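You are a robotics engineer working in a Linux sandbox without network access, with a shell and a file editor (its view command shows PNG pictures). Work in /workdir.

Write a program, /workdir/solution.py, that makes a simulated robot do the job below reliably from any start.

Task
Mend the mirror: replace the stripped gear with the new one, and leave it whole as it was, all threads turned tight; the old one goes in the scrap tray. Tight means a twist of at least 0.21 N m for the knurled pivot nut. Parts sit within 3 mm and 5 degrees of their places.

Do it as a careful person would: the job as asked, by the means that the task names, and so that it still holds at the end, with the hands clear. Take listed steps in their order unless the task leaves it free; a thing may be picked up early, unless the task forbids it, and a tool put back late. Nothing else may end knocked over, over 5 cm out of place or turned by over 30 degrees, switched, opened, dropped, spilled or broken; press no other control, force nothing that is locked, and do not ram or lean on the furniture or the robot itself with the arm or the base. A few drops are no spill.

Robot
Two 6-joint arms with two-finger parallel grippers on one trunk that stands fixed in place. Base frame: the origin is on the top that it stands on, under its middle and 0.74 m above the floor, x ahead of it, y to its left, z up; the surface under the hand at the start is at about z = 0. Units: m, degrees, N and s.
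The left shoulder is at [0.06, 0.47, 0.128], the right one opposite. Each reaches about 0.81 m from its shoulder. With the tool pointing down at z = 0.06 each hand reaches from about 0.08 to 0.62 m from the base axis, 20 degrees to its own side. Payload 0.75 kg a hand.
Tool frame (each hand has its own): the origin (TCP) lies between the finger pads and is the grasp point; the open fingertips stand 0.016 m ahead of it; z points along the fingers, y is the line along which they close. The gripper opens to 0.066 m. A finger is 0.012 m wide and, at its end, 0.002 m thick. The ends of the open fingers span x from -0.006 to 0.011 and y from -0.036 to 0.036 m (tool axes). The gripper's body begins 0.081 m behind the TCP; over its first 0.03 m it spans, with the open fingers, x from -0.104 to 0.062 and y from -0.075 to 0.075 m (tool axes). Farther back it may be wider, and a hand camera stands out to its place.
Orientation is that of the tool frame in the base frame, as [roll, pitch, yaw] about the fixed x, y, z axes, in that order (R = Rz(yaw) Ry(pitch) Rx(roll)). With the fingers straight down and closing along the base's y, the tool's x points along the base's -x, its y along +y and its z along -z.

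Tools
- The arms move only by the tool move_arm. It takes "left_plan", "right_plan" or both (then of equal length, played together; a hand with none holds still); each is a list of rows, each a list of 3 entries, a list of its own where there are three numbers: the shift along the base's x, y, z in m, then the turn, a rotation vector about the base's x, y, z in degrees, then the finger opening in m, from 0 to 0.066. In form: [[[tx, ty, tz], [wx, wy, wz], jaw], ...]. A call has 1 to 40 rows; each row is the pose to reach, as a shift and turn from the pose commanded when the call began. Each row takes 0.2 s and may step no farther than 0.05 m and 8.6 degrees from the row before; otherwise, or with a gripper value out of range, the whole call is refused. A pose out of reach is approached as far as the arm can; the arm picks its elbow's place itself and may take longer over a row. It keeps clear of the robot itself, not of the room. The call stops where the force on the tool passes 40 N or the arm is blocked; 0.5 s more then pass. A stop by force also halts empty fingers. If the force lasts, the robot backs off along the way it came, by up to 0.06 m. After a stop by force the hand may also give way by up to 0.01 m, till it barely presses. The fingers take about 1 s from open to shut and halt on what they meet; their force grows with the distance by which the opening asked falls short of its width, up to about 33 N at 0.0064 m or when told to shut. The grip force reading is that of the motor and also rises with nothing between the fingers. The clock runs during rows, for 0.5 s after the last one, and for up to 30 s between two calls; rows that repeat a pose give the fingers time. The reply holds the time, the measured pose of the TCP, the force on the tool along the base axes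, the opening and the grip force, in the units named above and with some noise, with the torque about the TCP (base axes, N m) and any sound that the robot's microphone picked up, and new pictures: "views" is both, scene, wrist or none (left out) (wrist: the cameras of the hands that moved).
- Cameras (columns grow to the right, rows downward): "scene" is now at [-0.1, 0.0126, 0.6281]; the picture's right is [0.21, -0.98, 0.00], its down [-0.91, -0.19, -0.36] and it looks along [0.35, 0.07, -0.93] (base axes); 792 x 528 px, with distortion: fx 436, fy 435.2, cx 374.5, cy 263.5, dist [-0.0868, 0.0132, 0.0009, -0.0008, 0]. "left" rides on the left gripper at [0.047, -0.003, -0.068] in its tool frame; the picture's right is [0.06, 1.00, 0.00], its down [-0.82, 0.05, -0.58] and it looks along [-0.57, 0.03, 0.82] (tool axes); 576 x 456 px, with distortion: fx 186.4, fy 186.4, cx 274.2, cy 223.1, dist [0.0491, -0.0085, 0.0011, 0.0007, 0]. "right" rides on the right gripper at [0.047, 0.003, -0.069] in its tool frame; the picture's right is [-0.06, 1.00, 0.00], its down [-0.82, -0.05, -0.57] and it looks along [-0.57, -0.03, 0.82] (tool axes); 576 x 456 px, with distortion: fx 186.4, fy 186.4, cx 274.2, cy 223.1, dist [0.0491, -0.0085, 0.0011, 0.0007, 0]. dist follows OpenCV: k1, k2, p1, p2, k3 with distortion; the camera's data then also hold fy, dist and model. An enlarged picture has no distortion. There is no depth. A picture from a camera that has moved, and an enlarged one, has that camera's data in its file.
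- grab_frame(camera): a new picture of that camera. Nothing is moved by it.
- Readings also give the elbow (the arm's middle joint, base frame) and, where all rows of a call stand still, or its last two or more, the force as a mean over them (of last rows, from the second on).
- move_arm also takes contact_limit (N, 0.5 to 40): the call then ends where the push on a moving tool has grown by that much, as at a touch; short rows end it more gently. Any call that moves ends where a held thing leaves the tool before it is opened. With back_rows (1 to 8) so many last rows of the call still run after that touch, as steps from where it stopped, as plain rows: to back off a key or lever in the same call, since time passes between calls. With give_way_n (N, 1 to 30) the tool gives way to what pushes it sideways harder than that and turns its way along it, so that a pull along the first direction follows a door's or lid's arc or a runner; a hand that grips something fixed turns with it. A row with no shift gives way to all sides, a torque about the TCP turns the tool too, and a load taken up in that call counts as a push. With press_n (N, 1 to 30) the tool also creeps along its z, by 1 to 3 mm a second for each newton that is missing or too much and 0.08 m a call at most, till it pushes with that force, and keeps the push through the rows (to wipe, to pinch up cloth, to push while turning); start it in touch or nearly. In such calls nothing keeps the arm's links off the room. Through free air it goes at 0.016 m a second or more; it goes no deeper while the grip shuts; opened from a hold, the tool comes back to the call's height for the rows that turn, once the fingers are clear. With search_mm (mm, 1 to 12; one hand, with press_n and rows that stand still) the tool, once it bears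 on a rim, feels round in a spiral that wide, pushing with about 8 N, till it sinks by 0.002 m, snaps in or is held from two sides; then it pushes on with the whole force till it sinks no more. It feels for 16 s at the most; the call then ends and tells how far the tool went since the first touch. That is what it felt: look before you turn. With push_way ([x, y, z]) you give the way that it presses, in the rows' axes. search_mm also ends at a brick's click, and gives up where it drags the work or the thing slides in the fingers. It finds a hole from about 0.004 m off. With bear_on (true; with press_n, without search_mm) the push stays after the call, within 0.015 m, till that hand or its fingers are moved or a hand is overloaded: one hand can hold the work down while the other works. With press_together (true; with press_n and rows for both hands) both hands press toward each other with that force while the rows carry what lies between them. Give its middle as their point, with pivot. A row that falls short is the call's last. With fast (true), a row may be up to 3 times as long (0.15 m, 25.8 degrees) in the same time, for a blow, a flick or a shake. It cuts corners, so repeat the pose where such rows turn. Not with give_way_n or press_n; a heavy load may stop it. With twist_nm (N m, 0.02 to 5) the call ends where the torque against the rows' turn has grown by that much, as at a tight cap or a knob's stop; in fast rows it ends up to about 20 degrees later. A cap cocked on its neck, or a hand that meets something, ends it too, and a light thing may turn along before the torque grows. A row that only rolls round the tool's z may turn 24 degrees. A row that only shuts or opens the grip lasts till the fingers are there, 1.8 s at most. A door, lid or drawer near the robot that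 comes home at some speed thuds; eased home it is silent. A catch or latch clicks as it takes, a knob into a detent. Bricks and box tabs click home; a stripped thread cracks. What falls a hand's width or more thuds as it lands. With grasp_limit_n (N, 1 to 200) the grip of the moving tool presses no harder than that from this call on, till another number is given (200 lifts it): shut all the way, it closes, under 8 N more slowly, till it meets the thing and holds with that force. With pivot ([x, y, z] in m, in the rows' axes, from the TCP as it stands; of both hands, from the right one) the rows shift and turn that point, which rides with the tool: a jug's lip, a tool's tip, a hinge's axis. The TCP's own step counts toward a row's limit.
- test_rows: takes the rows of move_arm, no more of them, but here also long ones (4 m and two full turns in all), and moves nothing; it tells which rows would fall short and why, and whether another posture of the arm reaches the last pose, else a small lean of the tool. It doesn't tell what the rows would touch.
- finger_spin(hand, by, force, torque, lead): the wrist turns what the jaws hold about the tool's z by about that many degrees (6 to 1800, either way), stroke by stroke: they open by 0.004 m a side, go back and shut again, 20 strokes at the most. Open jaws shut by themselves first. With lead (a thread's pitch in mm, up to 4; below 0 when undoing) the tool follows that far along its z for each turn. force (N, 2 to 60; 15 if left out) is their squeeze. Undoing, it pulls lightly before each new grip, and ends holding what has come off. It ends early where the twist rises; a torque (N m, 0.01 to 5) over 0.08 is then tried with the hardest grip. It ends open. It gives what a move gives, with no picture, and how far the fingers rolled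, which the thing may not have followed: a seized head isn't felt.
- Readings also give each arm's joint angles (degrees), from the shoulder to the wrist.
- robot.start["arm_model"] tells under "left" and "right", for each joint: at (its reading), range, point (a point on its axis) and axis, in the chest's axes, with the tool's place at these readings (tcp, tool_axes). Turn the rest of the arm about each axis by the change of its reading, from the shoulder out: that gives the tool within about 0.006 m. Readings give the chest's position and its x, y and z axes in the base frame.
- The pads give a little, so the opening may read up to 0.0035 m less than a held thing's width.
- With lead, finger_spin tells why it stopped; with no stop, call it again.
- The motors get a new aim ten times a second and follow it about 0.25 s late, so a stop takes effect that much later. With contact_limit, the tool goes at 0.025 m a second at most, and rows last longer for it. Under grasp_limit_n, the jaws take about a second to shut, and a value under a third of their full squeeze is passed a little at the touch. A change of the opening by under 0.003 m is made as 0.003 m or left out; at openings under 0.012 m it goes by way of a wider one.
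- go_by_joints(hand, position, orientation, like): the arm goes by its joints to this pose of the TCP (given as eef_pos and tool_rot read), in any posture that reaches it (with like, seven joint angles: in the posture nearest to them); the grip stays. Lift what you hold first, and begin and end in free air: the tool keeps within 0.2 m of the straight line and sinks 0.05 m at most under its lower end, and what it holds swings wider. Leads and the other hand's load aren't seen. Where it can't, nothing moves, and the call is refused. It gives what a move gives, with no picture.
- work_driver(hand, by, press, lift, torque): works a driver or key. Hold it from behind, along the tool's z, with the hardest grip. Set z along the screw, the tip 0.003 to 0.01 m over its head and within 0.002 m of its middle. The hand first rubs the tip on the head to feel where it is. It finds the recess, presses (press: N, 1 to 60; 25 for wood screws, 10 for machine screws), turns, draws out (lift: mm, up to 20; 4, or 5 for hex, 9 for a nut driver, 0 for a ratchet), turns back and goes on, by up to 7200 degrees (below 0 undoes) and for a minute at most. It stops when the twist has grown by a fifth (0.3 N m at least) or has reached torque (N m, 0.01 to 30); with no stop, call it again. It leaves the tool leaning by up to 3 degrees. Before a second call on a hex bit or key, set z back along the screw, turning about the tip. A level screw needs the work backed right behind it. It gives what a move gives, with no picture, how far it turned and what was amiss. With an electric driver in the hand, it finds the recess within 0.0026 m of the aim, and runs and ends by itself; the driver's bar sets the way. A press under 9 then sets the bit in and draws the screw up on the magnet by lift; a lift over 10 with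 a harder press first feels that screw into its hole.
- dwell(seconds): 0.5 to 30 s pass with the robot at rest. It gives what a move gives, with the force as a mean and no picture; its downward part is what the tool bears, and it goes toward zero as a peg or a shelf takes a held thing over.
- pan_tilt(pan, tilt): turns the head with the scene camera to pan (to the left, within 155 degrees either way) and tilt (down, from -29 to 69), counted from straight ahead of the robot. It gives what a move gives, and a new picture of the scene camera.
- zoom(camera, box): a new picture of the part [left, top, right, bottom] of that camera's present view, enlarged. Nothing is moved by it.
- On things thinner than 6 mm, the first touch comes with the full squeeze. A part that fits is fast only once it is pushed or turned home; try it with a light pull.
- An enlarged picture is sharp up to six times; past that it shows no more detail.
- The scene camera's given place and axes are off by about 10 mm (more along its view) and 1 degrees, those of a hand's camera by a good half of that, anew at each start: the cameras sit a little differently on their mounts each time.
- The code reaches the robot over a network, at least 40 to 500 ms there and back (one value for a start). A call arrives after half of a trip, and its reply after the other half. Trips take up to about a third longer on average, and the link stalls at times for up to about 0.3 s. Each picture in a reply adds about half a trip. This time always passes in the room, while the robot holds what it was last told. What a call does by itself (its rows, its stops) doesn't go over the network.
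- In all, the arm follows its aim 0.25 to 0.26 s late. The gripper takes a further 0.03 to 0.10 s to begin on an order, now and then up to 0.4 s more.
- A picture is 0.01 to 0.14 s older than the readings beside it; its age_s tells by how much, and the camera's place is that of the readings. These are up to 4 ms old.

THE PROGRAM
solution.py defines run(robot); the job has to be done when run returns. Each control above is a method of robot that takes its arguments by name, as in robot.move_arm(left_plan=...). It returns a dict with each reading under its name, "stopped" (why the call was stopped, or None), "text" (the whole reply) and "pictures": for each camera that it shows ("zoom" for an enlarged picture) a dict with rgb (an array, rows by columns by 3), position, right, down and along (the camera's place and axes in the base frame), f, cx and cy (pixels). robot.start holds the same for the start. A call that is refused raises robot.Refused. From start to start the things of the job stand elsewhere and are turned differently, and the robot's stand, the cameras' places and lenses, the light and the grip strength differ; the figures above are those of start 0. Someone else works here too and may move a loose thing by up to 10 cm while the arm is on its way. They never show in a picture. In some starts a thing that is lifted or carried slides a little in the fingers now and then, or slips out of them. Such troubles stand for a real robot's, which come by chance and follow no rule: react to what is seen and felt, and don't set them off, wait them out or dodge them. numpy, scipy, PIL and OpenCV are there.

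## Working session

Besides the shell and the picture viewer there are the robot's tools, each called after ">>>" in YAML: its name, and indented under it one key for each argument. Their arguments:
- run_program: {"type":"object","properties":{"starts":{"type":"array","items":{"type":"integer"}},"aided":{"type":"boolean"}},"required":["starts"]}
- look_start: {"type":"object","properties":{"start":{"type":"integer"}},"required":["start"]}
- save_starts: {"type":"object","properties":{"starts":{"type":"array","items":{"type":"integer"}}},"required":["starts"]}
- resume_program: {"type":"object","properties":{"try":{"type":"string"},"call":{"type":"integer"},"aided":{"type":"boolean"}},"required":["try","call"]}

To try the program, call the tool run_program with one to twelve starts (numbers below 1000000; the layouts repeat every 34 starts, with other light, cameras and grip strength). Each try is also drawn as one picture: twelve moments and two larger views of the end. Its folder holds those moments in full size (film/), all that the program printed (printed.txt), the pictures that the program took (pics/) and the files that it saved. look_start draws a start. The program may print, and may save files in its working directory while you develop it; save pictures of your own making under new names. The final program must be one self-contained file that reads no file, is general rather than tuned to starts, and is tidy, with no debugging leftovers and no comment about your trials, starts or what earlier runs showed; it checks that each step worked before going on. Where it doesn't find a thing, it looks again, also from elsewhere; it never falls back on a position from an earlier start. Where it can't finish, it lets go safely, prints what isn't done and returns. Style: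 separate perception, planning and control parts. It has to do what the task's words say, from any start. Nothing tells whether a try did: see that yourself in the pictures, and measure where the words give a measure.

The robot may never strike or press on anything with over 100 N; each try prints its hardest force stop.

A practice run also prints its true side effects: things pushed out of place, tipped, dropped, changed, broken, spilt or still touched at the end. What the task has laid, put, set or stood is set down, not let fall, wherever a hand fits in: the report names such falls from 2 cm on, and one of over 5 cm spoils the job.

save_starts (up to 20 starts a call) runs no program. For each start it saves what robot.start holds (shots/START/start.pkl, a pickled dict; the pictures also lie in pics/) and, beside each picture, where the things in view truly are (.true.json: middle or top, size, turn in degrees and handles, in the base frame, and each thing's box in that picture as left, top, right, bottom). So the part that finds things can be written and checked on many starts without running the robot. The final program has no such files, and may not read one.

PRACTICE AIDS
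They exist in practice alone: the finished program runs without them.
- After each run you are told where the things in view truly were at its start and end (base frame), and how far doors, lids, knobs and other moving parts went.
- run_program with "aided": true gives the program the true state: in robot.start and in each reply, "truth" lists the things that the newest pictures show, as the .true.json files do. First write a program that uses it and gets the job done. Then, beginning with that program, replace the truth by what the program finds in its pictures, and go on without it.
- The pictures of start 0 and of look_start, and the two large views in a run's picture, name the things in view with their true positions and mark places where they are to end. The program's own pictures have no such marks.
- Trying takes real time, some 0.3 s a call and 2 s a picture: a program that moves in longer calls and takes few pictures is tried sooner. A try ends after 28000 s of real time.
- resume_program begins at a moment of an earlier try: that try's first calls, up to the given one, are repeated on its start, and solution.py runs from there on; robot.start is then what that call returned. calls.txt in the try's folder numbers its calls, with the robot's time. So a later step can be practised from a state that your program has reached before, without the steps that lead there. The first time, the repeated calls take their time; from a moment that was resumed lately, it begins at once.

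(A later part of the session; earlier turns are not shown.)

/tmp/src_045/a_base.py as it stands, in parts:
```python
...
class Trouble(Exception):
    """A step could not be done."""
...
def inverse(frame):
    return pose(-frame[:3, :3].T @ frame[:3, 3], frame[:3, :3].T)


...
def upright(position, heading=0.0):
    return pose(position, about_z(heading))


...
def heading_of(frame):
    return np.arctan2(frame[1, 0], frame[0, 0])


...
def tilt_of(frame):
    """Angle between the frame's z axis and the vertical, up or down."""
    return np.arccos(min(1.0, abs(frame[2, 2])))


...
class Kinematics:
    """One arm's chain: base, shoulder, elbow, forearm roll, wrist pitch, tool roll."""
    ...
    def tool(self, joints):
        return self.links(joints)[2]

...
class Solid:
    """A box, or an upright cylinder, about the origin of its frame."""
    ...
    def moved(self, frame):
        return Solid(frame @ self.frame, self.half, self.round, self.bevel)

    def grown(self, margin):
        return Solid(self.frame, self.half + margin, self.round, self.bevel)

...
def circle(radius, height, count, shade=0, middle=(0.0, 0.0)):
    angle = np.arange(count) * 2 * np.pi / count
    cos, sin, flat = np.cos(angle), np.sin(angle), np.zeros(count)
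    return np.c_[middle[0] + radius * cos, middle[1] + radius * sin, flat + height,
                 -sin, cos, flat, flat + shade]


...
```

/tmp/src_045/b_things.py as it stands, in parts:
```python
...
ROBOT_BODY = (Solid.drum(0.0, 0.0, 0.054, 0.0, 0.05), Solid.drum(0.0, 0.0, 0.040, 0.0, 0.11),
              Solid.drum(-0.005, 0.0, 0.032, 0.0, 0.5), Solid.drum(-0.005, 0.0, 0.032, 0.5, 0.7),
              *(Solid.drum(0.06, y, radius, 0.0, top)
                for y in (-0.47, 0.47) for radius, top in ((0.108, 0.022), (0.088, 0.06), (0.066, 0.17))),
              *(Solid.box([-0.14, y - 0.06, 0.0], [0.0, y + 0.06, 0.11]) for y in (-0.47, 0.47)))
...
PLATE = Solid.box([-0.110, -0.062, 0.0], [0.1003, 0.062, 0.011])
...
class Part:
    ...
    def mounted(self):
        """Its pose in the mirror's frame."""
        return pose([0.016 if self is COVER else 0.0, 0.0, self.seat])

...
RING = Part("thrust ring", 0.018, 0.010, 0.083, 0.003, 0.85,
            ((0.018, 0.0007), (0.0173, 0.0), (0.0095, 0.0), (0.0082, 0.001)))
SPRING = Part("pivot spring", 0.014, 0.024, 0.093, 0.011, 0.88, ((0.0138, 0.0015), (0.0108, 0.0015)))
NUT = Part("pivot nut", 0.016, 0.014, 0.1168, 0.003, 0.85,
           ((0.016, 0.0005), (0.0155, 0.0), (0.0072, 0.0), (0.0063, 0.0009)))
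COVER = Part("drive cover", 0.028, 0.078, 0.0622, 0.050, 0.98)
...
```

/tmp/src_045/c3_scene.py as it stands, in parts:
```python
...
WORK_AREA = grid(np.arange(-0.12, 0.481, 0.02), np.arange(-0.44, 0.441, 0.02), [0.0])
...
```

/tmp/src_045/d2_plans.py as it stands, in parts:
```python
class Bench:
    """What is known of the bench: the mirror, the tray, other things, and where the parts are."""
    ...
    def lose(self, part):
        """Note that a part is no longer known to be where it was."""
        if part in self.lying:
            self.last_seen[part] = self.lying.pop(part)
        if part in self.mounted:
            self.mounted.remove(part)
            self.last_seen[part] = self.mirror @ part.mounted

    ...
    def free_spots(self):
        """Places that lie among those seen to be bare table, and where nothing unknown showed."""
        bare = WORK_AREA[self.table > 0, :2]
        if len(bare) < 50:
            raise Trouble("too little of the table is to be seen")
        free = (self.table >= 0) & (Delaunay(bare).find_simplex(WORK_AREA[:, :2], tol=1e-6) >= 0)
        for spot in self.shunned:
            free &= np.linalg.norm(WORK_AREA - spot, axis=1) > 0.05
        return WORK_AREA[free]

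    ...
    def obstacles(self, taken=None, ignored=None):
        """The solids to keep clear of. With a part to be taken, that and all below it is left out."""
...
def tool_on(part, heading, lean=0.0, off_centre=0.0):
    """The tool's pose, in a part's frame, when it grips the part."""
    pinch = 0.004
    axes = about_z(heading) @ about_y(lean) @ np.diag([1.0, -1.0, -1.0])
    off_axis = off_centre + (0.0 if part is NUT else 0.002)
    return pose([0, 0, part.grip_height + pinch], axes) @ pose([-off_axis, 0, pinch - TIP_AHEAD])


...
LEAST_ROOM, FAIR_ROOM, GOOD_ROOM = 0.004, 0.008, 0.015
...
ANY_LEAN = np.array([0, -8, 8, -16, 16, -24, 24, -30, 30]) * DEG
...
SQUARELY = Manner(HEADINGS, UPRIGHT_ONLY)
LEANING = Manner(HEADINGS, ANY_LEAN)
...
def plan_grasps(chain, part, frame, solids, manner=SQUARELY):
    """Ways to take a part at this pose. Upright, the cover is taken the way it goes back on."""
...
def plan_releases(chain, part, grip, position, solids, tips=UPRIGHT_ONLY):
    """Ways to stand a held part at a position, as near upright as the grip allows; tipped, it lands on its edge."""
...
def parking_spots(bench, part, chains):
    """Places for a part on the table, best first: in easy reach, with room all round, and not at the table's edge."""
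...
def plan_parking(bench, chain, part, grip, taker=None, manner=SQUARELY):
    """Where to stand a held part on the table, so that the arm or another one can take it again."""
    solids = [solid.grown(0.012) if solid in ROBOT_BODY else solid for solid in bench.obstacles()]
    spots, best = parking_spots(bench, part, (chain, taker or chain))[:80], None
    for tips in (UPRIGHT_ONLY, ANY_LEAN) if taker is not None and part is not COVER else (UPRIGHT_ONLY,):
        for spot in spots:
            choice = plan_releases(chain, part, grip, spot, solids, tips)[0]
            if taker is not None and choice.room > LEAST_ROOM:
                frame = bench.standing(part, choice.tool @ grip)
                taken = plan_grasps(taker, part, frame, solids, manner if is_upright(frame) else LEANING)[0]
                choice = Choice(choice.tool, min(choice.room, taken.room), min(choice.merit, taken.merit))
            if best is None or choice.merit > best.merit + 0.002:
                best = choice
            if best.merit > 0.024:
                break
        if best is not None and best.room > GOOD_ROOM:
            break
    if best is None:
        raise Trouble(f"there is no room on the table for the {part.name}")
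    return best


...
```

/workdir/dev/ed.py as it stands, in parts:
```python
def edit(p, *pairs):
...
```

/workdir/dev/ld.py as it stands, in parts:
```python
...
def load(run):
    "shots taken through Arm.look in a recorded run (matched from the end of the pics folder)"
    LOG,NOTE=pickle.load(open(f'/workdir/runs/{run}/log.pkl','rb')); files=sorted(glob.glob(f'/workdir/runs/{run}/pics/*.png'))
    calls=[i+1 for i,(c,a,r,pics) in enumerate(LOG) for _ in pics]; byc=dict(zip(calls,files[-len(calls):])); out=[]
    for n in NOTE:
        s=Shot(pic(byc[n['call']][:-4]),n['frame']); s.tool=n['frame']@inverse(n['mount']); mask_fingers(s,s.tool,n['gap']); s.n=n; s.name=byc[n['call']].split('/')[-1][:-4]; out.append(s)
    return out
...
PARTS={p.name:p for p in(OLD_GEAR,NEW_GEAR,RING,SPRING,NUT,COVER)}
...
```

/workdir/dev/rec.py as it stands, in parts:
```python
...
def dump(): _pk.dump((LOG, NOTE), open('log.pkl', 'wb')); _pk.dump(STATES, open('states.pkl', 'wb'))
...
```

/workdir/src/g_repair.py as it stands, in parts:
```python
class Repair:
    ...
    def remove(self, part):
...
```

View /workdir/runs/046_start231/film.png

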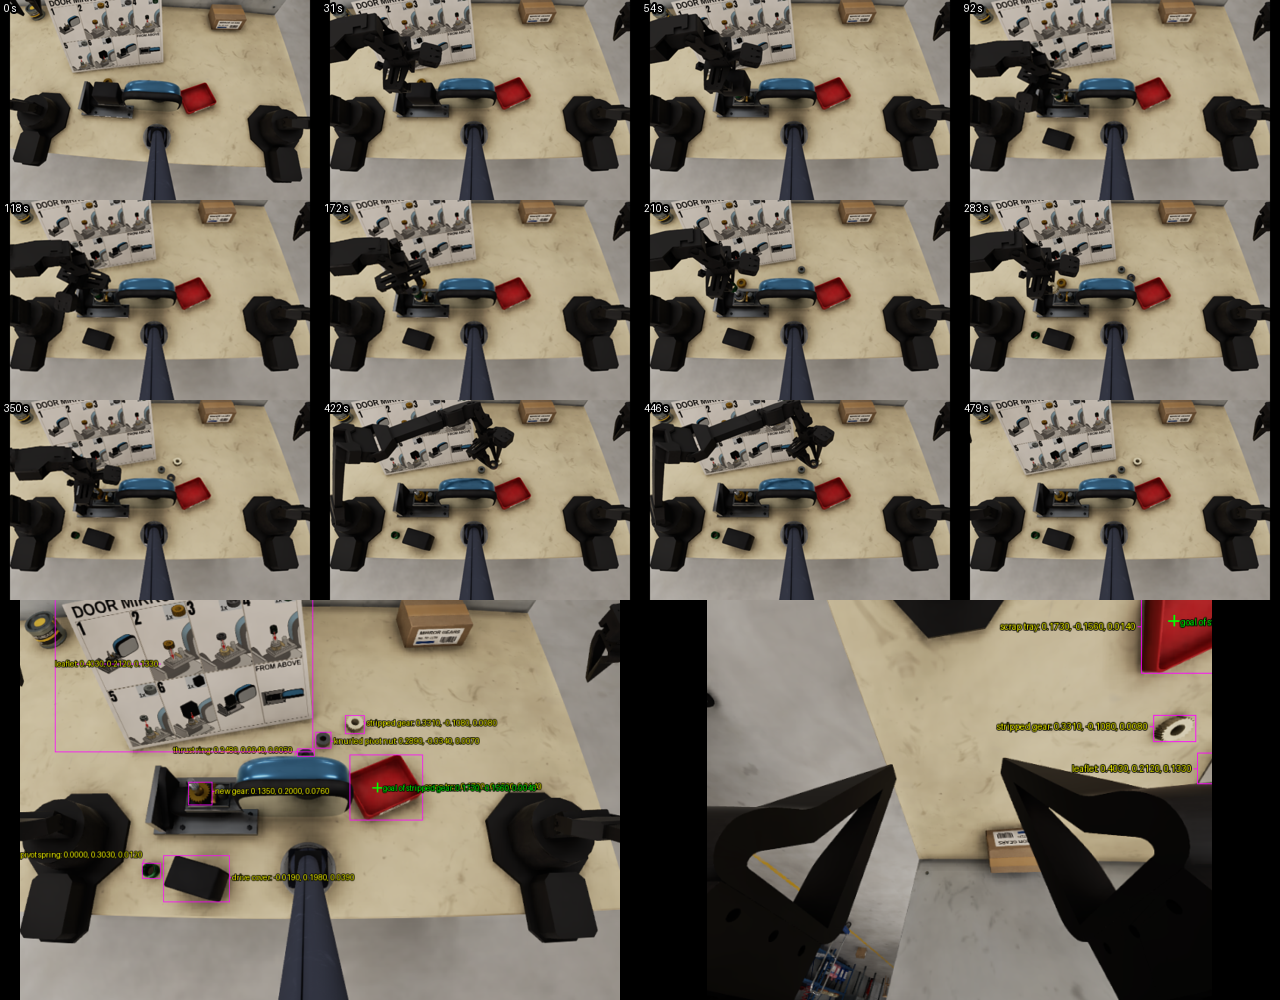

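```bash
cd /workdir && cat dev/ld.py | head -40; cat dev/mock.py; cat dev/mock2.py; cat /tmp/mk2.sh
```

```text
"""load src modules into one namespace + dev helpers"""
import glob,json,pickle,sys,time
for _f in sorted(glob.glob('/workdir/src/*.py')): exec(compile(open(_f).read(),_f,'exec'))
np.set_printoptions(precision=4,suppress=True,linewidth=180)
def pic(path):
    j=json.load(open(path+'.json')); j['rgb']=cv2.imread(path+'.png')[:,:,::-1].copy(); return j
def rpy(v): return Rotation.from_euler('xyz',v,degrees=True).as_matrix()
def canvas(shot,scale=1,gamma=.7):
    im=(255*(shot.rgb/255.)**gamma).astype(np.uint8); im[~shot.free]=im[~shot.free]//2+np.array([60,0,60],np.uint8)
    return cv2.resize(im,None,fx=scale,fy=scale,interpolation=cv2.INTER_CUBIC)
def dots(im,px,scale=1,col=(0,255,0),r=1):
    for p in px:
        if abs(p).max()<5000: cv2.circle(im,tuple(np.round(((p+.5)*scale-.5)*16).astype(int).tolist()),int(16*r),col,-1,cv2.LINE_AA,4)
    return im
def sheet(ims,cols,path='/tmp/m.png',labels=None):
    h=max(i.shape[0] for i in ims); w=max(i.shape[1] for i in ims); rows=-(-len(ims)//cols); S=np.zeros((rows*h,cols*w,3),np.uint8)
    for k,i in enumerate(ims):
        if labels: cv2.putText(i,str(labels[k]),(4,14),cv2.FONT_HERSHEY_SIMPLEX,.45,(0,255,255),1,cv2.LINE_AA)
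        S[k//cols*h:k//cols*h+i.shape[0],k%cols*w:k%cols*w+i.shape[1]]=i
    cv2.imwrite(path,S[:,:,::-1])
def fmt(d): return '%s deg %s mm'%(np.degrees(d[:3]).round(2),(d[3:]*1e3).round(1))
def load(run):
    "shots taken through Arm.look in a recorded run (matched from the end of the pics folder)"
    LOG,NOTE=pickle.load(open(f'/workdir/runs/{run}/log.pkl','rb')); files=sorted(glob.glob(f'/workdir/runs/{run}/pics/*.png'))
    calls=[i+1 for i,(c,a,r,pics) in enumerate(LOG) for _ in pics]; byc=dict(zip(calls,files[-len(calls):])); out=[]
    for n in NOTE:
        s=Shot(pic(byc[n['call']][:-4]),n['frame']); s.tool=n['frame']@inverse(n['mount']); mask_fingers(s,s.tool,n['gap']); s.n=n; s.name=byc[n['call']].split('/')[-1][:-4]; out.append(s)
    return out
def overlay(s,outline_of,frame,scale=1):
    O,px,n=visible_edges(s,outline_of,frame); im=canvas(s,scale)
    if len(O):
        off,st=s.edges_near(px,n,O[:,6],2); ok=(st>.02)&(abs(off)<1.2); dots(im,px[ok],scale); dots(im,px[~ok],scale,(255,0,0))
    return im
PARTS={p.name:p for p in(OLD_GEAR,NEW_GEAR,RING,SPRING,NUT,COVER)}
def by_call(run,base=0): return {s.n['call']+base:s for s in load(run)}
QUIET=[False]
def note(*a,quiet=False):
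    if not QUIET[0] and not quiet: print('  ',*[('%.2f/%d'%(x.support,x.seen) if isinstance(x,Fit) else '' if isinstance(x,np.ndarray) else '%.4f'%x if isinstance(x,float) else x) for x in a],end='')
"""kinematic mock: whole job with perception replaced by truth; finds planning dead ends. usage: mock.py k0 k1 (k<20: known layouts, else random)"""
exec(open('/workdir/dev/ld.py').read())
VERB=[False]; LOGS=[]
def note(*a,quiet=False):
    if a[0]=='TROUBLE': LOGS.append('%s: %s'%(STEP[0],a[1]))
STEP=['']
def mark(job,name,index=0):
    STEP[0]=name; b=job.bench
    if name=='put on the drive cover' and W.stance is not None:
        r=np.random.default_rng(W.k*7+W.stance); sp=b.free_spots(); sol=b.obstacles(COVER)
        for _ in range(500):
            spot=sp[r.integers(len(sp))]; f=COVER.resting(spot,about_z(r.uniform(-np.pi,np.pi))@COVER.stances[W.stance])
            if length(spot-W.m[:3,3])<.2 and min(s.distance(place(f,COVER.points)).min() for s in sol)>.01: break
        W.parts[COVER]=f; b.lying[COVER]=f.copy(); W.info.append('stance %d at %s %.0f'%(W.stance,place(inverse(W.m),spot)[:2].round(2),np.degrees(np.arctan2(*(inverse(W.m)@f)[1::-1,[0,2,2,0,2][W.stance]]))))
def layout(k):
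    if k<34: return pickle.load(open('/workdir/dev/layouts.pkl','rb'))[k]
    r=np.random.default_rng(k)
    while True:
        if r.random()<.5: m=upright([r.choice([.135,.135,.185,.115]),r.choice([0,.1,.1,.2,.05,.15,.25]),0],-np.pi/2)
        else: m=upright([r.choice([.115,.165,.215,.265]),r.choice([-.05,-.1,-.15,-.2,-.25,0]),0],np.pi/2)
        tray=m@upright([r.uniform(.25,.43),r.uniform(-.13,.13),0],r.uniform(-40,40)*DEG); gear=m@upright([r.uniform(-.27,.16),r.uniform(-.14,.14),0])
        board=m@upright([r.uniform(-.08,.09),r.uniform(.13,.29),0],np.pi/2+r.uniform(-20,20)*DEG)
        if heading_of(m)>0: board=m@upright([r.uniform(-.08,.09),m[0,3]+r.uniform(.08,.2),0],np.pi/2+r.uniform(-20,20)*DEG)
        sol=[*ROBOT_BODY,*(s.moved(m) for s in MIRROR_BODY),*(s.moved(board) for s in BOARD)]; g=gear[:3,3]
        fl=place(tray,grid([-.065,0,.065],[-.05,0,.05],[.014]))
        if min(s.distance(g+.007*UP) for s in sol+[TRAY.moved(tray)])<.045 or min(s.distance(fl).min() for s in sol)<.01 or min(g[0],tray[0,3])<0.0: continue
        if min(s.moved(board).distance(place(m,grid([-.11,0,.1,.27],[-.06,.06],[.01,.1]))).min() for s in BOARD)<.03: continue
        if HEAD.moved(m).distance(tray[:3,3]+.1*UP)<.035: continue
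        sh=Kinematics(1 if heading_of(m)<0 else -1).shoulder
        if length((m[:3,3]-sh)[:2])>.5 or length((tray[:3,3]-sh*[1,-1,1])[:2])>.45 or length((g-sh)[:2])>.5: continue
        return m,tray,gear,board
REAL=dict(spot_mirror=spot_mirror,spot_board=spot_board)
class W: pass
class Robot:
    class Refused(Exception): pass
    def __init__(s):
        s.cmd={'left':hanging([.33,.44,.3],np.pi),'right':hanging([.3,-.47,.32],np.pi)}; s.gap={'left':.066,'right':.066}; s.held={}; s.calls=0; s.worst=(1,''); s.start=s.reply(); s.rows=0
    def reply(s):
        s.calls+=1; r={'stopped':None,'clock':0,'pictures':{k:None for k in('left','right','scene','zoom')}}
        for h,p in s.cmd.items():
            r.update({h+'_eef_pos':p[:3,3],h+'_tool_rot':Rotation.from_matrix(p[:3,:3]).as_euler('xyz',degrees=True),h+'_finger_gap':s.gap[h],h+'_joint angles':np.zeros(7),h+'_contact_force':np.zeros(3),h+'_ft_torque':np.zeros(3)})
        return r
    def __getattr__(s,n): return lambda **a:s.reply()
    def kept_out(s,h,tool):
        f=hand_points(s.gap[h]); f=f[(f[:,2]>-.05)|(abs(f[:,1])>.03)]
        return Solid.drum(.06,.47 if h=='left' else -.47,.112+W.keep,-.05,.082).distance(place(tool,f)).min()<0
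    def test_rows(s,**a):
        h='left' if 'left_plan' in a else 'right'; r=s.reply(); W.tests+=1
        if any(s.kept_out(h,nudged(s.cmd[h],np.r_[np.array(w)*DEG,t])) for t,w,j in a[h+'_plan']): r[h+' hand would fall short']='x'
        return r
    def move_arm(s,**a):
        h='left' if 'left_plan' in a else 'right'; K=Kinematics(1 if h=='left' else -1); c0=s.cmd[h]; P=[]; prev=np.zeros(6)
        for t,w,j in a[h+'_plan']:
            d=np.r_[np.array(w)*DEG,t]; roll=abs(unit(turn_vector(turn(d[:3])@turn(prev[:3]).T))@c0[:3,2])>.99
            if length(d[3:]-prev[3:])>.05 or length(turn_vector(turn(d[:3])@turn(prev[:3]).T))>(24 if roll else 8.6)*DEG: raise s.Refused('row too long')
            if s.kept_out(h,nudged(c0,d)) and not s.kept_out(h,c0):
                s.cmd[h]=nudged(c0,prev); r=s.reply(); r[h+' hand out of reach, approached as far as the arm can']='body'; return r
            prev=d; P.append(K.joints(nudged(c0,d))); s.rows+=1
        s.cmd[h]=tool=K.tool(P[-1])
        if length((tool-nudged(c0,d))[:3,3])>.002: LOGS.append('%s: short by %.3f'%(STEP[0],length((tool-nudged(c0,d))[:3,3])))
        if h in s.held:
            p,g=s.held[h]; W.parts[p]=tool@g
            if len(P)>4:
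                for q in P:
                    f=K.tool(q)@g; x=f[0,3]; e=x+.085 if heading_of(W.m)<0 else W.m[0,3]+.225-x; W.carry.append((p.heights(f)[0],e))
            if j>0: del s.held[h]; W.parts[p]=W.settle(p,W.parts[p]); s.gap[h]=j
        elif j==0:
            p=min(W.parts,key=lambda p:length(place(W.parts[p],(p.grip_height+.016)*UP if is_upright(W.parts[p]) else p.middle)-tool[:3,3])); g=inverse(tool)@W.parts[p]; s.held[h]=(p,g); s.gap[h]=(COVER_WALL if p.is_pinched(g) else 2*p.radius)-.001
        else: s.gap[h]=j
        sol=[*ROBOT_BODY,*(x.moved(W.m) for x in MIRROR_BODY if x in(HEAD,BRACKET,SAIL,THREAD)),*(x.moved(W.tray) for x in TRAY_WALLS),*([] if W.board is None else (x.moved(W.board) for x in BOARD))]
        P=P[::2]+P[-1:]; room=clearances(K,P,hand_points(s.gap[h]),sol).min()
        if room<s.worst[0]: s.worst=(room,STEP[0])
        if VERB[0] and room<.006:
            c=np.array([clearances(K,P,hand_points(s.gap[h]),[x]) for x in sol]); i,j=np.unravel_index(c.argmin(),c.shape); print(s.calls,STEP[0],'room %.4f'%room,'solid',i-len(ROBOT_BODY),'row',j,len(P),place(inverse(W.m),K.tool(P[j])[:3,3]),np.degrees(P[j]).round(0),s.gap[h],file=sys.stderr)
        return s.reply()
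def floor_of(p,f):
    l=inverse(W.m)@f
    if length((l-p.mounted)[:2,3])<.004 and not(p is OLD_GEAR and W.on(COVER)): return p.seat
    if W.on(COVER) and length((l-COVER.mounted)[:2,3])<.03: return .1402
    if TRAY.moved(W.tray).distance(f[:3,3]*[1,1,0]+.01*UP)<0: return .004
    return 0.
W.on=lambda p:length((inverse(W.m)@W.parts[p]-p.mounted)[:3,3])<.004
W.settle=lambda p,f:p.resting(np.r_[place(f,p.middle)[:2],floor_of(p,f)],squared(f))
is_reversed=lambda *a:False
class Shot:
    def __init__(s,*a): s.frame=np.eye(4)
    given_frame=staticmethod(lambda p:np.eye(4))
    def mask_out(s,*a): pass
    def within(s,f): s.tool=f; return s
Arm.look=lambda s,points=None:Shot(); Arm.calibrate_camera=lambda s:True; Arm.aim_for=lambda s,j,m=0:s.chain.tool(j); Arm.anchor=lambda s:(setattr(s,'aim',s.read_pose),setattr(s,'anchored',True))
zoom_box=lambda *a:None; Hand.level_by=lambda s,seen,*a:seen
spot_table_edge=lambda *a:W.m@upright([0,-.222,0],-np.pi/2); spot_mirror=lambda *a:W.m; spot_board=lambda *a:W.board; spot_tray=lambda *a:W.tray
find_mirror_from_hand=fit_mirror=lambda *a:Fit(W.m,.9,200); find_part=lambda shot,p,*a,**k:Fit(W.parts[p],.9,200); spot_likely_places=lambda shot,p,*a:[W.parts[p][:3,3]]
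fit_held=lambda shot,p,g:Fit(inverse(shot.tool)@W.parts[p],.9,200); height_on_post=lambda shot,m,p:p.seat if W.on(p) else None
def spot_bare_table(shot,solids):
    x0,x1=(-.085,.7) if heading_of(W.m)<0 else(-.4,W.m[0,3]+.225); eye=np.array([-.1,0,.628]); around=np.vstack([circle(r,0,8)[:,:3] for r in(.015,.032)]); P=(WORK_AREA[:,None]+around).reshape(-1,3)
    hid=np.any([s.grown(.012).hides(eye,P) for s in solids if s.top<.6],0).reshape(len(WORK_AREA),-1); off=((P[:,0]<x0)|(P[:,0]>x1)).reshape(len(WORK_AREA),-1)
    return np.where((off&~hid).any(1),-1,~hid.any(1))
def feel_down(s,goal,h=0):
    if s.load is None: W.info.append('FELT'); s.line_to(goal); return 0.
    f=s.pose@s.grip; d=s.load.heights(f)[0]-(.127 if s.load is NUT and floor_of(NUT,f)>.1 else floor_of(s.load,f)); s.line_to(raised(s.pose,-min(d,s.pose[2,3]-goal[2,3]))); return s.pose[2,3]-goal[2,3]
Hand.feel_down=feel_down
def unscrew(s,height,may_be_loose):
    h=s.hand; lo,hi=plan_strokes(h.chain,h.pose,s.bench.obstacles(NUT)); W.info.append('stroke %.0f'%np.degrees(hi-lo)); s.regrip_nut(hi,height,200); h.roll_to(lo)
def screw_on(s):
    h=s.hand; lo,hi=plan_strokes(h.chain,h.pose,s.bench.obstacles()); h.roll_to(hi); s.bench.mounted.append(NUT); s.regrip_nut(lo,NUT.seat,18)
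Fitter.unscrew=unscrew; Fitter.screw_on=screw_on; Fitter.press_cover=lambda s:None
def trial(k,stance=None):
    W.k,W.stance,W.tests,W.keep=k,stance,0,float(__import__('os').environ.get('KEEP',0))
    W.m,W.tray,gear,W.board=layout(k); W.parts={p:W.m@p.mounted for p in(OLD_GEAR,RING,SPRING,NUT,COVER)}; W.parts[NEW_GEAR]=gear; W.info=[]; W.carry=[]; LOGS.clear()
    r=Robot(); t0=time.time(); job=Repair(r); import io,contextlib; o=io.StringIO()
    with contextlib.redirect_stdout(o): job.carry_out()
    ok=o.getvalue().startswith('The mirror'); I=inverse(W.m)
    c=np.array(W.carry); W.info.append('risk %.1f edge %.0f'%((np.maximum(c[:,0],0)/np.maximum(c[:,1],.02))[c[:,1]<.15].sum()/10,1e3*c[:,1].min()))
    print(k,'OK ' if ok else 'BAD',W.m[:2,3].round(2),'tray',(I@W.tray)[:2,3].round(2),'gear',(I@gear)[:2,3].round(2),'calls',r.calls,'tests',W.tests,'rows',r.rows,'room %.0f'%(r.worst[0]*1e3),r.worst[1][:18],*W.info,'%.0fs'%(time.time()-t0),list(dict.fromkeys(LOGS)) or '',flush=True)
    return job
if __name__=='__main__':
    if sys.argv[1]=='-v': VERB[0]=sys.argv.pop(1)
    for a in sys.argv[1:]:
        a,*st=a.split('s')
        for k in(range(*map(int,a.split(':'))) if ':' in a else [int(a)]): trial(k,int(st[0]) if st else None)
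"""mock with disturbances. usage: mock2.py MODE n0:n1  (layout n%34; MODE m = a part is moved, d = a part is dropped, n = only noise)"""
_src=open('/workdir/dev/mock.py').read(); exec(_src[:_src.index("if __name__")])
_layout=layout; _bare=spot_bare_table
def layout(n):
    m,tray,gear,board=_layout(n%34); r=W.r=np.random.default_rng(n*3+'ndm'.index(MODE)); e=pose(np.r_[r.normal(0,.005,2),0])@m@upright([0,0,0],r.normal(0,1)*DEG)@inverse(m)
    W.edge=r.uniform(-.012,.008); W.holes=r.random(len(WORK_AREA))<.01; W.when=int(r.integers(0,6 if MODE=='m' else 11)); W.count=0; W.done=False; W.moved=set()
    return e@m,e@tray,e@gear,None if board is None else e@board@upright([r.normal(0,.005),r.normal(0,.005),0],r.normal(0,2)*DEG)
spot_table_edge=lambda *a:W.m@upright([0,-.222-W.edge,0],-np.pi/2)
def spot_bare_table(shot,solids): return np.where(W.holes,-1,_bare(shot,solids))
def free_place(p,origin,lo,hi,stance,margin,head):
    sol=[*ROBOT_BODY,*(x.moved(W.m) for x in MIRROR_BODY),TRAY.moved(W.tray),*([] if W.board is None else (x.moved(W.board) for x in BOARD)),*(q.body.moved(f) for q,f in W.parts.items() if q is not p)]
    x0,x1=(-.085,.7) if heading_of(W.m)<0 else(-.4,W.m[0,3]+.225)
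    for _ in range(300):
        spot=origin*[1,1,0]+about_z(W.r.uniform(-np.pi,np.pi))@[W.r.uniform(lo,hi),0,0]; f=p.resting(spot,stance); pts=place(f,p.points)
        if x0+.01<pts[:,0].min() and pts[:,0].max()<x1-.01 and min(s.distance(pts).min() for s in sol)>margin and HEAD.moved(W.m).distance(spot+.1*UP)>head: return f
def find_part(shot,p,guess,within):
    if MODE=='m' and within>.02 and not W.done and p not in W.moved and STEP[0][:4]!='look' and W.parts[p][2,3]<.003 and FROM_AIM[0]:
        W.moved.add(p); W.count+=1
        if W.count>W.when:
            f=free_place(p,W.parts[p][:3,3],.05,.1,about_z(W.r.uniform(-.5,.5))@W.parts[p][:3,:3],.012,.07); W.done=True
            if f is not None: W.parts[p]=f; W.info.append('MOVED %s to %s'%(p.name,f[:2,3].round(3)))
    near=length((place(W.parts[p],p.middle)-place(guess,p.middle))[:2])<within+.012
    return Fit(W.parts[p].copy() if near else guess,.9*near,200)
FROM_AIM=[False]; _aim=Porter.aim_at
def aim_at(s,*a):
    FROM_AIM[0]=True
    try: return _aim(s,*a)
    finally: FROM_AIM[0]=False
Porter.aim_at=aim_at
spot_likely_places=lambda shot,p,*a:[place(W.parts[p],p.middle)*[1,1,0]]
convincing=lambda shot,p,fit:fit.frame if fit.support>.5 else None
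def fit_held(shot,p,g):
    f=inverse(shot.tool)@W.parts[p]
    return Fit(f if p is COVER or f[:3,2]@g[:3,2]>0 else f@p.flip,.9,200)
_settle=W.settle
W.settle=lambda p,f:_settle(p,f if p is COVER or f[2,2]>-.5 else f@p.flip)
find_on_plate=find_loose_cover=lambda *a:None
_move=Robot.move_arm
def move_arm(s,**a):
    h='left' if 'left_plan' in a else 'right'; r=_move(s,**a)
    if MODE=='d' and h in s.held and not W.done and len(a[h+'_plan'])>12 and (STEP[0],h) not in W.moved:
        W.moved.add((STEP[0],h)); W.count+=1
        if W.count>W.when:
            p,g=s.held[h]; st=p.stances[0] if W.r.random()<.55 else p.stances[W.r.integers(len(p.stances))]; W.done=True
            f=free_place(p,W.parts[p][:3,3],.0,.17,about_z(W.r.uniform(-np.pi,np.pi))@st,.003,.04)
            if f is not None: del s.held[h]; W.parts[p]=f; s.gap[h]=0.; W.info.append('DROPPED %s at %s z%s'%(p.name,place(f,p.middle)[:2].round(3),f[:3,2].round(1))); return s.reply()
    return r
Robot.move_arm=move_arm
if __name__=='__main__':
    if sys.argv[1]=='-v': VERB[0]=sys.argv.pop(1)
    MODE=sys.argv[1]
    for a in sys.argv[2:]:
        for n in(range(*map(int,a.split(':'))) if ':' in a else [int(a)]):
            try: trial(n)
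            except Exception as e: print(n,'EXC',repr(e),__import__('traceback').format_exc()[-400:])
cd /workdir; (OMP_NUM_THREADS=1 python3 dev/mock2.py $1 > /tmp/p0.txt 2>&1 & OMP_NUM_THREADS=1 python3 dev/mock2.py $2 > /tmp/p1.txt 2>&1; wait)
cat /tmp/p0.txt /tmp/p1.txt > /tmp/p_$3.txt; echo "OK $(grep -c ' OK ' /tmp/p_$3.txt) of $(grep -cE '^[0-9]+ ' /tmp/p_$3.txt)"; grep -vE ' OK ' /tmp/p_$3.txt | sed -E 's/tray.*(MOVED|DROPPED)/\1/; s/stroke [0-9]+ //g; s/risk.*edge [-0-9]+//' | cut -c1-330
```

```bash
cd /workdir && cat > /tmp/t231.py <<'E'
exec(open('/workdir/dev/ld.py').read())
S=pickle.load(open('runs/046_start231/states.pkl','rb')); print(list(S))
LOG,NOTE=pickle.load(open('runs/046_start231/log.pkl','rb'))
def bench_at(call):
    d=pickle.loads(S[call]); b=Bench()
    b.mirror,b.tray,b.clutter,b.table=d['mirror'],d['tray'],[Solid(*s) for s in d['clutter']],d['table'].astype(int)
    b.mounted=[PARTS[n] for n in d['mounted']]; b.lying={PARTS[n]:f for n,f in d['lying'].items()}
    return b,d
b,d=bench_at(233); K=Kinematics(1)
for p,f in b.lying.items(): print(p.name,f[:3,3])
print('board',b.clutter[0].frame[:3,3],np.degrees(heading_of(b.clutter[0].frame)))
for m,n in((SQUARELY,'sq'),(LEANING,'lean')):
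    g=plan_grasps(K,RING,b.lying[RING],b.obstacles(RING),m); print(n,[(round(x.room*1e3,1),round(np.degrees(tilt_of(x.tool)))) for x in g[:5]])
n=[n for n in NOTE if n['call']==244][0]; grip=n['grip']; print(grip)
b.lose(RING)
sp=parking_spots(b,RING,(K,K)); print(len(sp))
solids=[s.grown(0.012) if s in ROBOT_BODY else s for s in b.obstacles()]
rows=[]
for k,s in enumerate(sp):
    c=plan_releases(K,RING,grip,s,solids)[0]; c2=plan_releases(K,RING,grip,s,solids,ANY_LEAN)[0]
    t=plan_grasps(K,RING,upright(s),solids,SQUARELY)[0]
    rows.append((k,*s[:2].round(3),round(c.room*1e3),round(c2.room*1e3),round(t.room*1e3)))
    if k<100 and k%4==0 or min(max(c.room,c2.room),t.room)>.004: print(*rows[-1])
print([l[0] for l in LOG[244:252]])
pickle.dump(rows,open('/tmp/rows231.pkl','wb'))
E
python /tmp/t231.py 2>&1 | head -90
```

```text
[25, 46, 118, 140, 161, 183, 233]
drive cover [-0.0208  0.1981  0.    ]
pivot nut [ 0.2809 -0.0412  0.    ]
pivot spring [0.0001 0.3004 0.    ]
thrust ring [ 0.2403 -0.0804  0.    ]
stripped gear [ 0.3194 -0.1186  0.    ]
board [0.395  0.2074 0.1271] 9.298451054851698
sq [(np.float64(5.8), 0), (np.float64(3.4), 0), (np.float64(3.2), 0), (np.float64(1.6), 0), (np.float64(1.9), 0)]
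lean [(np.float64(22.3), 30), (np.float64(17.7), 24), (np.float64(14.4), 16), (np.float64(13.3), 8), (np.float64(16.0), 30)]
[[-0.2192  0.8369 -0.5015  0.0058]
 [ 0.967   0.2547  0.0024 -0.    ]
 [ 0.1298 -0.4844 -0.8652  0.0187]
 [ 0.      0.      0.      1.    ]]
119
0 0.02 0.1 -16 -7 -17
4 0.2 0.04 -18 6 -32
8 0.2 0.02 -18 9 -32
12 0.1 0.06 -34 -15 -47
16 0.16 0.06 -34 -4 -51
20 0.18 0.02 -28 -4 -36
24 0.1 0.02 -37 -29 -47
28 0.14 0.04 -35 -6 -62
32 0.18 -0.02 -28 -1 -34
36 0.16 0.0 -33 -3 -51
40 0.08 -0.04 -37 -33 -32
44 0.1 -0.04 -39 -33 -47
48 0.16 -0.04 -34 -4 -51
52 0.02 -0.1 -25 -12 -50
56 0.02 -0.12 -23 -9 -50
60 0.04 -0.12 -22 -15 -34
64 -0.04 -0.08 -9 -3 -64
68 -0.04 -0.1 -11 2 -58
72 0.0 -0.14 -7 -6 -1000
76 -0.02 -0.14 -3 1 -1000
78 0.24 -0.08 23 23 6
80 0.06 -0.12 -30 -11 -19
84 0.24 -0.1 17 17 -1
88 0.06 -0.16 -14 -3 -1000
92 0.02 -0.2 -10 -10 -1000
96 -0.02 -0.18 -13 1 -1000
['pan_tilt', 'go_by_joints', 'move_arm', 'pan_tilt', 'go_by_joints', 'move_arm', 'pan_tilt', 'go_by_joints']
```

```bash
cd /workdir && grep -n "WORK_AREA =" -B2 -A3 src/*.py; sed -n 1,60p src/c3_scene.py; sed -n 140,161p src/c3_scene.py; cat > /tmp/t231b.py <<'E'
src=open('/tmp/t231.py').read(); exec(src[:src.index("for m,n in")])
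def show(b,part,K,path,grip=None):
    im=np.full((900,1500,3),255,np.uint8); px=lambda p:(int(750-p[1]*1000),int(650-p[0]*1000))
    solids=[s.grown(0.012) if s in ROBOT_BODY else s for s in b.obstacles(part)]
    for s in solids: cv2.polylines(im,[cv2.convexHull(np.array([px(p) for p in s.core]))],True,(120,120,120),1)
    free={tuple(s.round(3)) for s in b.free_spots()}
    for s,t in zip(WORK_AREA,b.table):
        cv2.circle(im,px(s),2,{1:(0,160,0),0:(180,180,180),-1:(0,0,255)}[t],-1)
        if t>=0:
            r=plan_grasps(K,part,upright(s),solids,SQUARELY)[0].room
            if r>0.002: cv2.putText(im,'%d'%(r*1e3),(px(s)[0]-8,px(s)[1]-3),0,.35,(200,0,0) if tuple(s.round(3)) in free else (0,140,255),1,cv2.LINE_AA)
    cv2.imwrite(path,im)
b.lose(RING); show(b,RING,K,'/tmp/m.png')
E
python /tmp/t231b.py >/dev/null
```

```text
src/c3_scene.py-3-# ---- The bench as a whole ------------------------------------------------------------
src/c3_scene.py-4-
src/c3_scene.py:5:WORK_AREA = grid(np.arange(-0.12, 0.481, 0.02), np.arange(-0.44, 0.441, 0.02), [0.0])
src/c3_scene.py-6-
src/c3_scene.py-7-
src/c3_scene.py-8-class Colours:


# ---- The bench as a whole ------------------------------------------------------------

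WORK_AREA = grid(np.arange(-0.12, 0.481, 0.02), np.arange(-0.44, 0.441, 0.02), [0.0])


class Colours:
    """Masks of a wide view's pixels, told apart by how their colour differs from the table's."""

    def __init__(self, shot):
        logs = np.log(cv2.GaussianBlur(shot.rgb.astype(np.float32), (0, 0), 1.0) + 8)
        pixels = shot.project(WORK_AREA[abs(WORK_AREA[:, 0] - 0.11) < 0.18])
        pixels = pixels[shot.shows(pixels)]
        samples = logs[shot.cells(pixels)] if len(pixels) > 30 else logs.reshape(-1, 3)
        samples = samples[samples.sum(1) >= np.median(samples.sum(1))]
        red, green, blue = np.moveaxis(logs - np.median(samples, 0), 2, 0)
        warmth, light = red - blue, (red + green + blue) / 3
        self.warmth = warmth
        shadowed = cv2.morphologyEx(light, cv2.MORPH_BLACKHAT, np.ones((9, 9))) > 0.22
        self.table = (warmth > -0.11) & (warmth < 0.25) & (light > -0.75) & ~shadowed
        self.print = (cv2.dilate(((warmth < -0.11) & (light > -0.35)).astype(np.uint8), np.ones((5, 5))) > 0) & shadowed
        self.blue = (red - green < -0.3) & (blue > green)
        self.red = red - green > 0.7
        self.black = (light < -1.25) & ~self.red
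        self.gold = (warmth > 0.45) & (green - blue > 1.2 * (red - green))
        self.green = (green - red > 0.3) & (green - blue > 0.05)


def blobs(shot, mask, height):
    """The patches of a mask near the work area, largest first, each as its area and its points on a level."""
    labels, _ = ndimage.label(mask & shot.free)
    found = []
    for index, box in enumerate(ndimage.find_objects(labels), 1):
        rows, columns = np.nonzero(labels[box] == index)
        if len(rows) >= 6:
            pixels = np.c_[columns + box[1].start, rows + box[0].start]
            points = shot.on_level(pixels[::1 + len(rows) // 500], height)
            way = points.mean(0) - shot.eye
            area = len(rows) * (way @ shot.frame[:3, 2]) ** 3 / abs(way[2]) / shot.focal.prod()
            if np.all(abs(points.mean(0) - WORK_AREA.mean(0)) < [0.40, 0.62, 1.0]):
                found.append((float(area), points))
    return sorted(found, key=lambda blob: -blob[0])


def best_match(shot, places, headings, probes):
    """Of many poses on the table, the one at which sets of a thing's points best lie on their masks.

    probes gives, for a pose, the pairs of points and mask. Returns the share that match, and the pose.
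    """
    best = (0.0, None)
    for heading in headings:
        shares = []
        for points, mask in probes(upright(places.mean(0), heading)):
            pixels = shot.project(places[:, None] + points @ about_z(heading).T)
            shown = shot.shows(pixels)
            shares.append((mask[shot.cells(pixels)] & shown).sum(1) / (shown.sum(1) + 2))
        shares = np.mean(shares, 0)
        if shares.max() > best[0]:
            best = (float(shares.max()), upright(places[shares.argmax()], heading))
    note("edge", float(steepest))
    return edge


def spot_bare_table(shot, solids):
    """For each place of the work area: 1 if it is bare table, -1 if something unknown shows there, 0 if hidden."""
    table = cv2.morphologyEx(Colours(shot).table.astype(np.uint8), cv2.MORPH_CLOSE, np.ones((3, 3))) > 0
    around = np.vstack([circle(radius, 0.0, 14)[:, :3] for radius in (0.008, 0.020, 0.032)])
    pixels = shot.project(WORK_AREA[:, None] + around)
    shown = shot.without(solids, 0.012).shows(pixels)
    return np.where((shown & ~table[shot.cells(pixels)]).any(1), -1, shown.all(1))


def spot_likely_places(shot, part, solids):
    """Places, likeliest first, where a wide view shows something like a part apart from the known solids."""
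    colours = Colours(shot)
    strange = cv2.morphologyEx((~colours.table).astype(np.uint8), cv2.MORPH_CLOSE, np.ones((7, 7))) > 0
    mask = {COVER: colours.black, NEW_GEAR: colours.gold, SPRING: colours.green}.get(part, strange)
    size = 4 * part.body.half[0] * part.body.half[1]
    found = [(abs(np.log(area / size)) + np.ptp(points, axis=0).max() / np.sqrt(area), points.mean(0))
             for area, points in blobs(shot.without(solids, 0.004), mask, part.height / 2) if 0.08 < area / size < 4]
    return [middle * [1, 1, 0] for _, middle in sorted(found, key=lambda blob: blob[0])]
```

View /tmp/m.png

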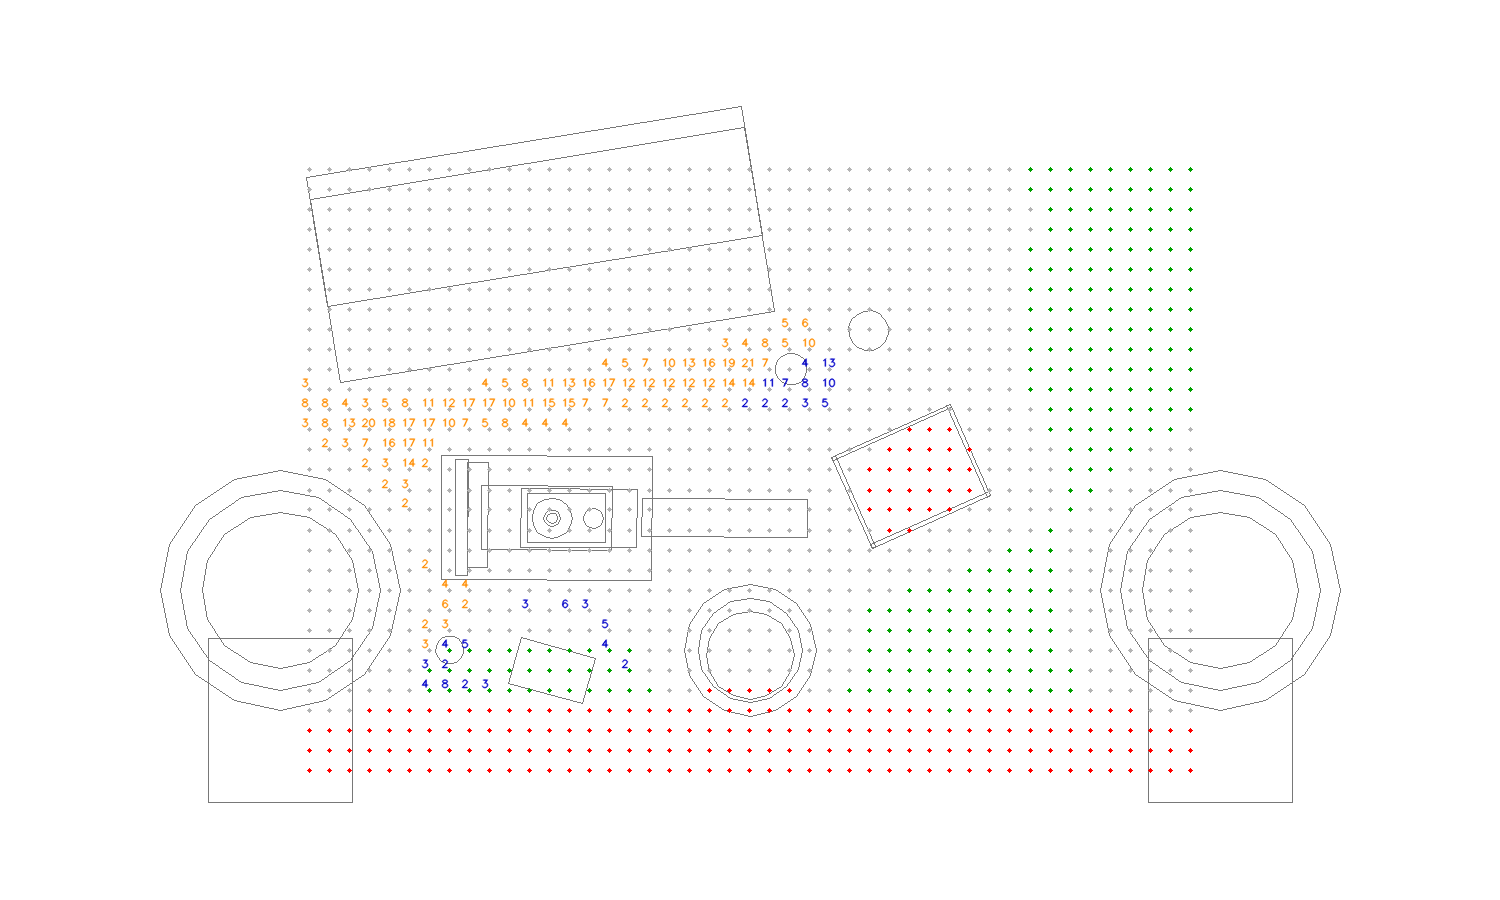

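```bash
cd /workdir && python - <<'E'
exec(open('dev/ed.py').read())
edit('src/d2_plans.py',
('''        """Places that lie among those seen to be bare table, and where nothing unknown showed."""
        bare = WORK_AREA[self.table > 0, :2]
        if len(bare) < 50:
            raise Trouble("too little of the table is to be seen")
        free = (self.table >= 0) & (Delaunay(bare).find_simplex(WORK_AREA[:, :2], tol=1e-6) >= 0)
''','''        """Places where nothing unknown showed, between bare table and the feet of the things that stand on it."""
        bare = WORK_AREA[self.table > 0]
        if len(bare) < 50:
            raise Trouble("too little of the table is to be seen")
        corners = np.vstack([bare, *(solid.core for solid in (PLATE.moved(self.mirror), *self.clutter))])
        known = Delaunay(corners[corners[:, 2] < 0.005, :2])
        free = (self.table >= 0) & (known.find_simplex(WORK_AREA[:, :2], tol=1e-6) >= 0)
'''),
('''    spots, best = parking_spots(bench, part, (chain, taker or chain))[:80], None
''','''    spots, best = parking_spots(bench, part, (chain, taker or chain)), None
'''),
('''        for spot in spots:
            choice = plan_releases''','''        for count, spot in enumerate(spots, 1):
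            choice = plan_releases'''),
('''            if best.merit > 0.024:
''','''            if best.merit > 0.024 or (count >= 80 and best.room > FAIR_ROOM):
'''))
E
cat > /tmp/t231c.py <<'E'
src=open('/tmp/t231.py').read(); exec(src[:src.index("for m,n in")])
n=[n for n in NOTE if n['call']==244][0]; grip=n['grip']; b.shunned.append(b.lying[RING][:3,3]); b.lose(RING)
t=time.time(); c=plan_parking(b,K,RING,grip,K); print(c.room,c.merit,(c.tool@grip)[:3,3],np.degrees(tilt_of(c.tool@grip)),time.time()-t)
for call,part in((25,COVER),(46,NUT),(118,SPRING),(140,RING)):
    b,d=bench_at(call); b.mounted.remove(part); grip=inverse(tool_on(part,np.pi)); t=time.time(); c=plan_parking(b,K,part,grip); print(part.name,c.room,c.merit,(c.tool@grip)[:3,3],time.time()-t)
E
python /tmp/t231c.py | tail -5
```

```text
0.017505998855741903 0.018196928739197985 [0.22   0.36   0.0073] 23.999999999999865 10.566133737564087
drive cover 0.03 0.029998980460763696 [-0.02  0.2   0.  ] 0.1257784366607666
pivot nut 0.021954245229133414 0.024914578549069134 [0.22 0.36 0.  ] 0.0843348503112793
pivot spring 0.025150416197506888 0.02608578801748854 [0.22 0.36 0.  ] 0.07688379287719727
thrust ring 0.019174460090742664 0.02324887854246334 [0.22 0.36 0.  ] 1.2894864082336426
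```

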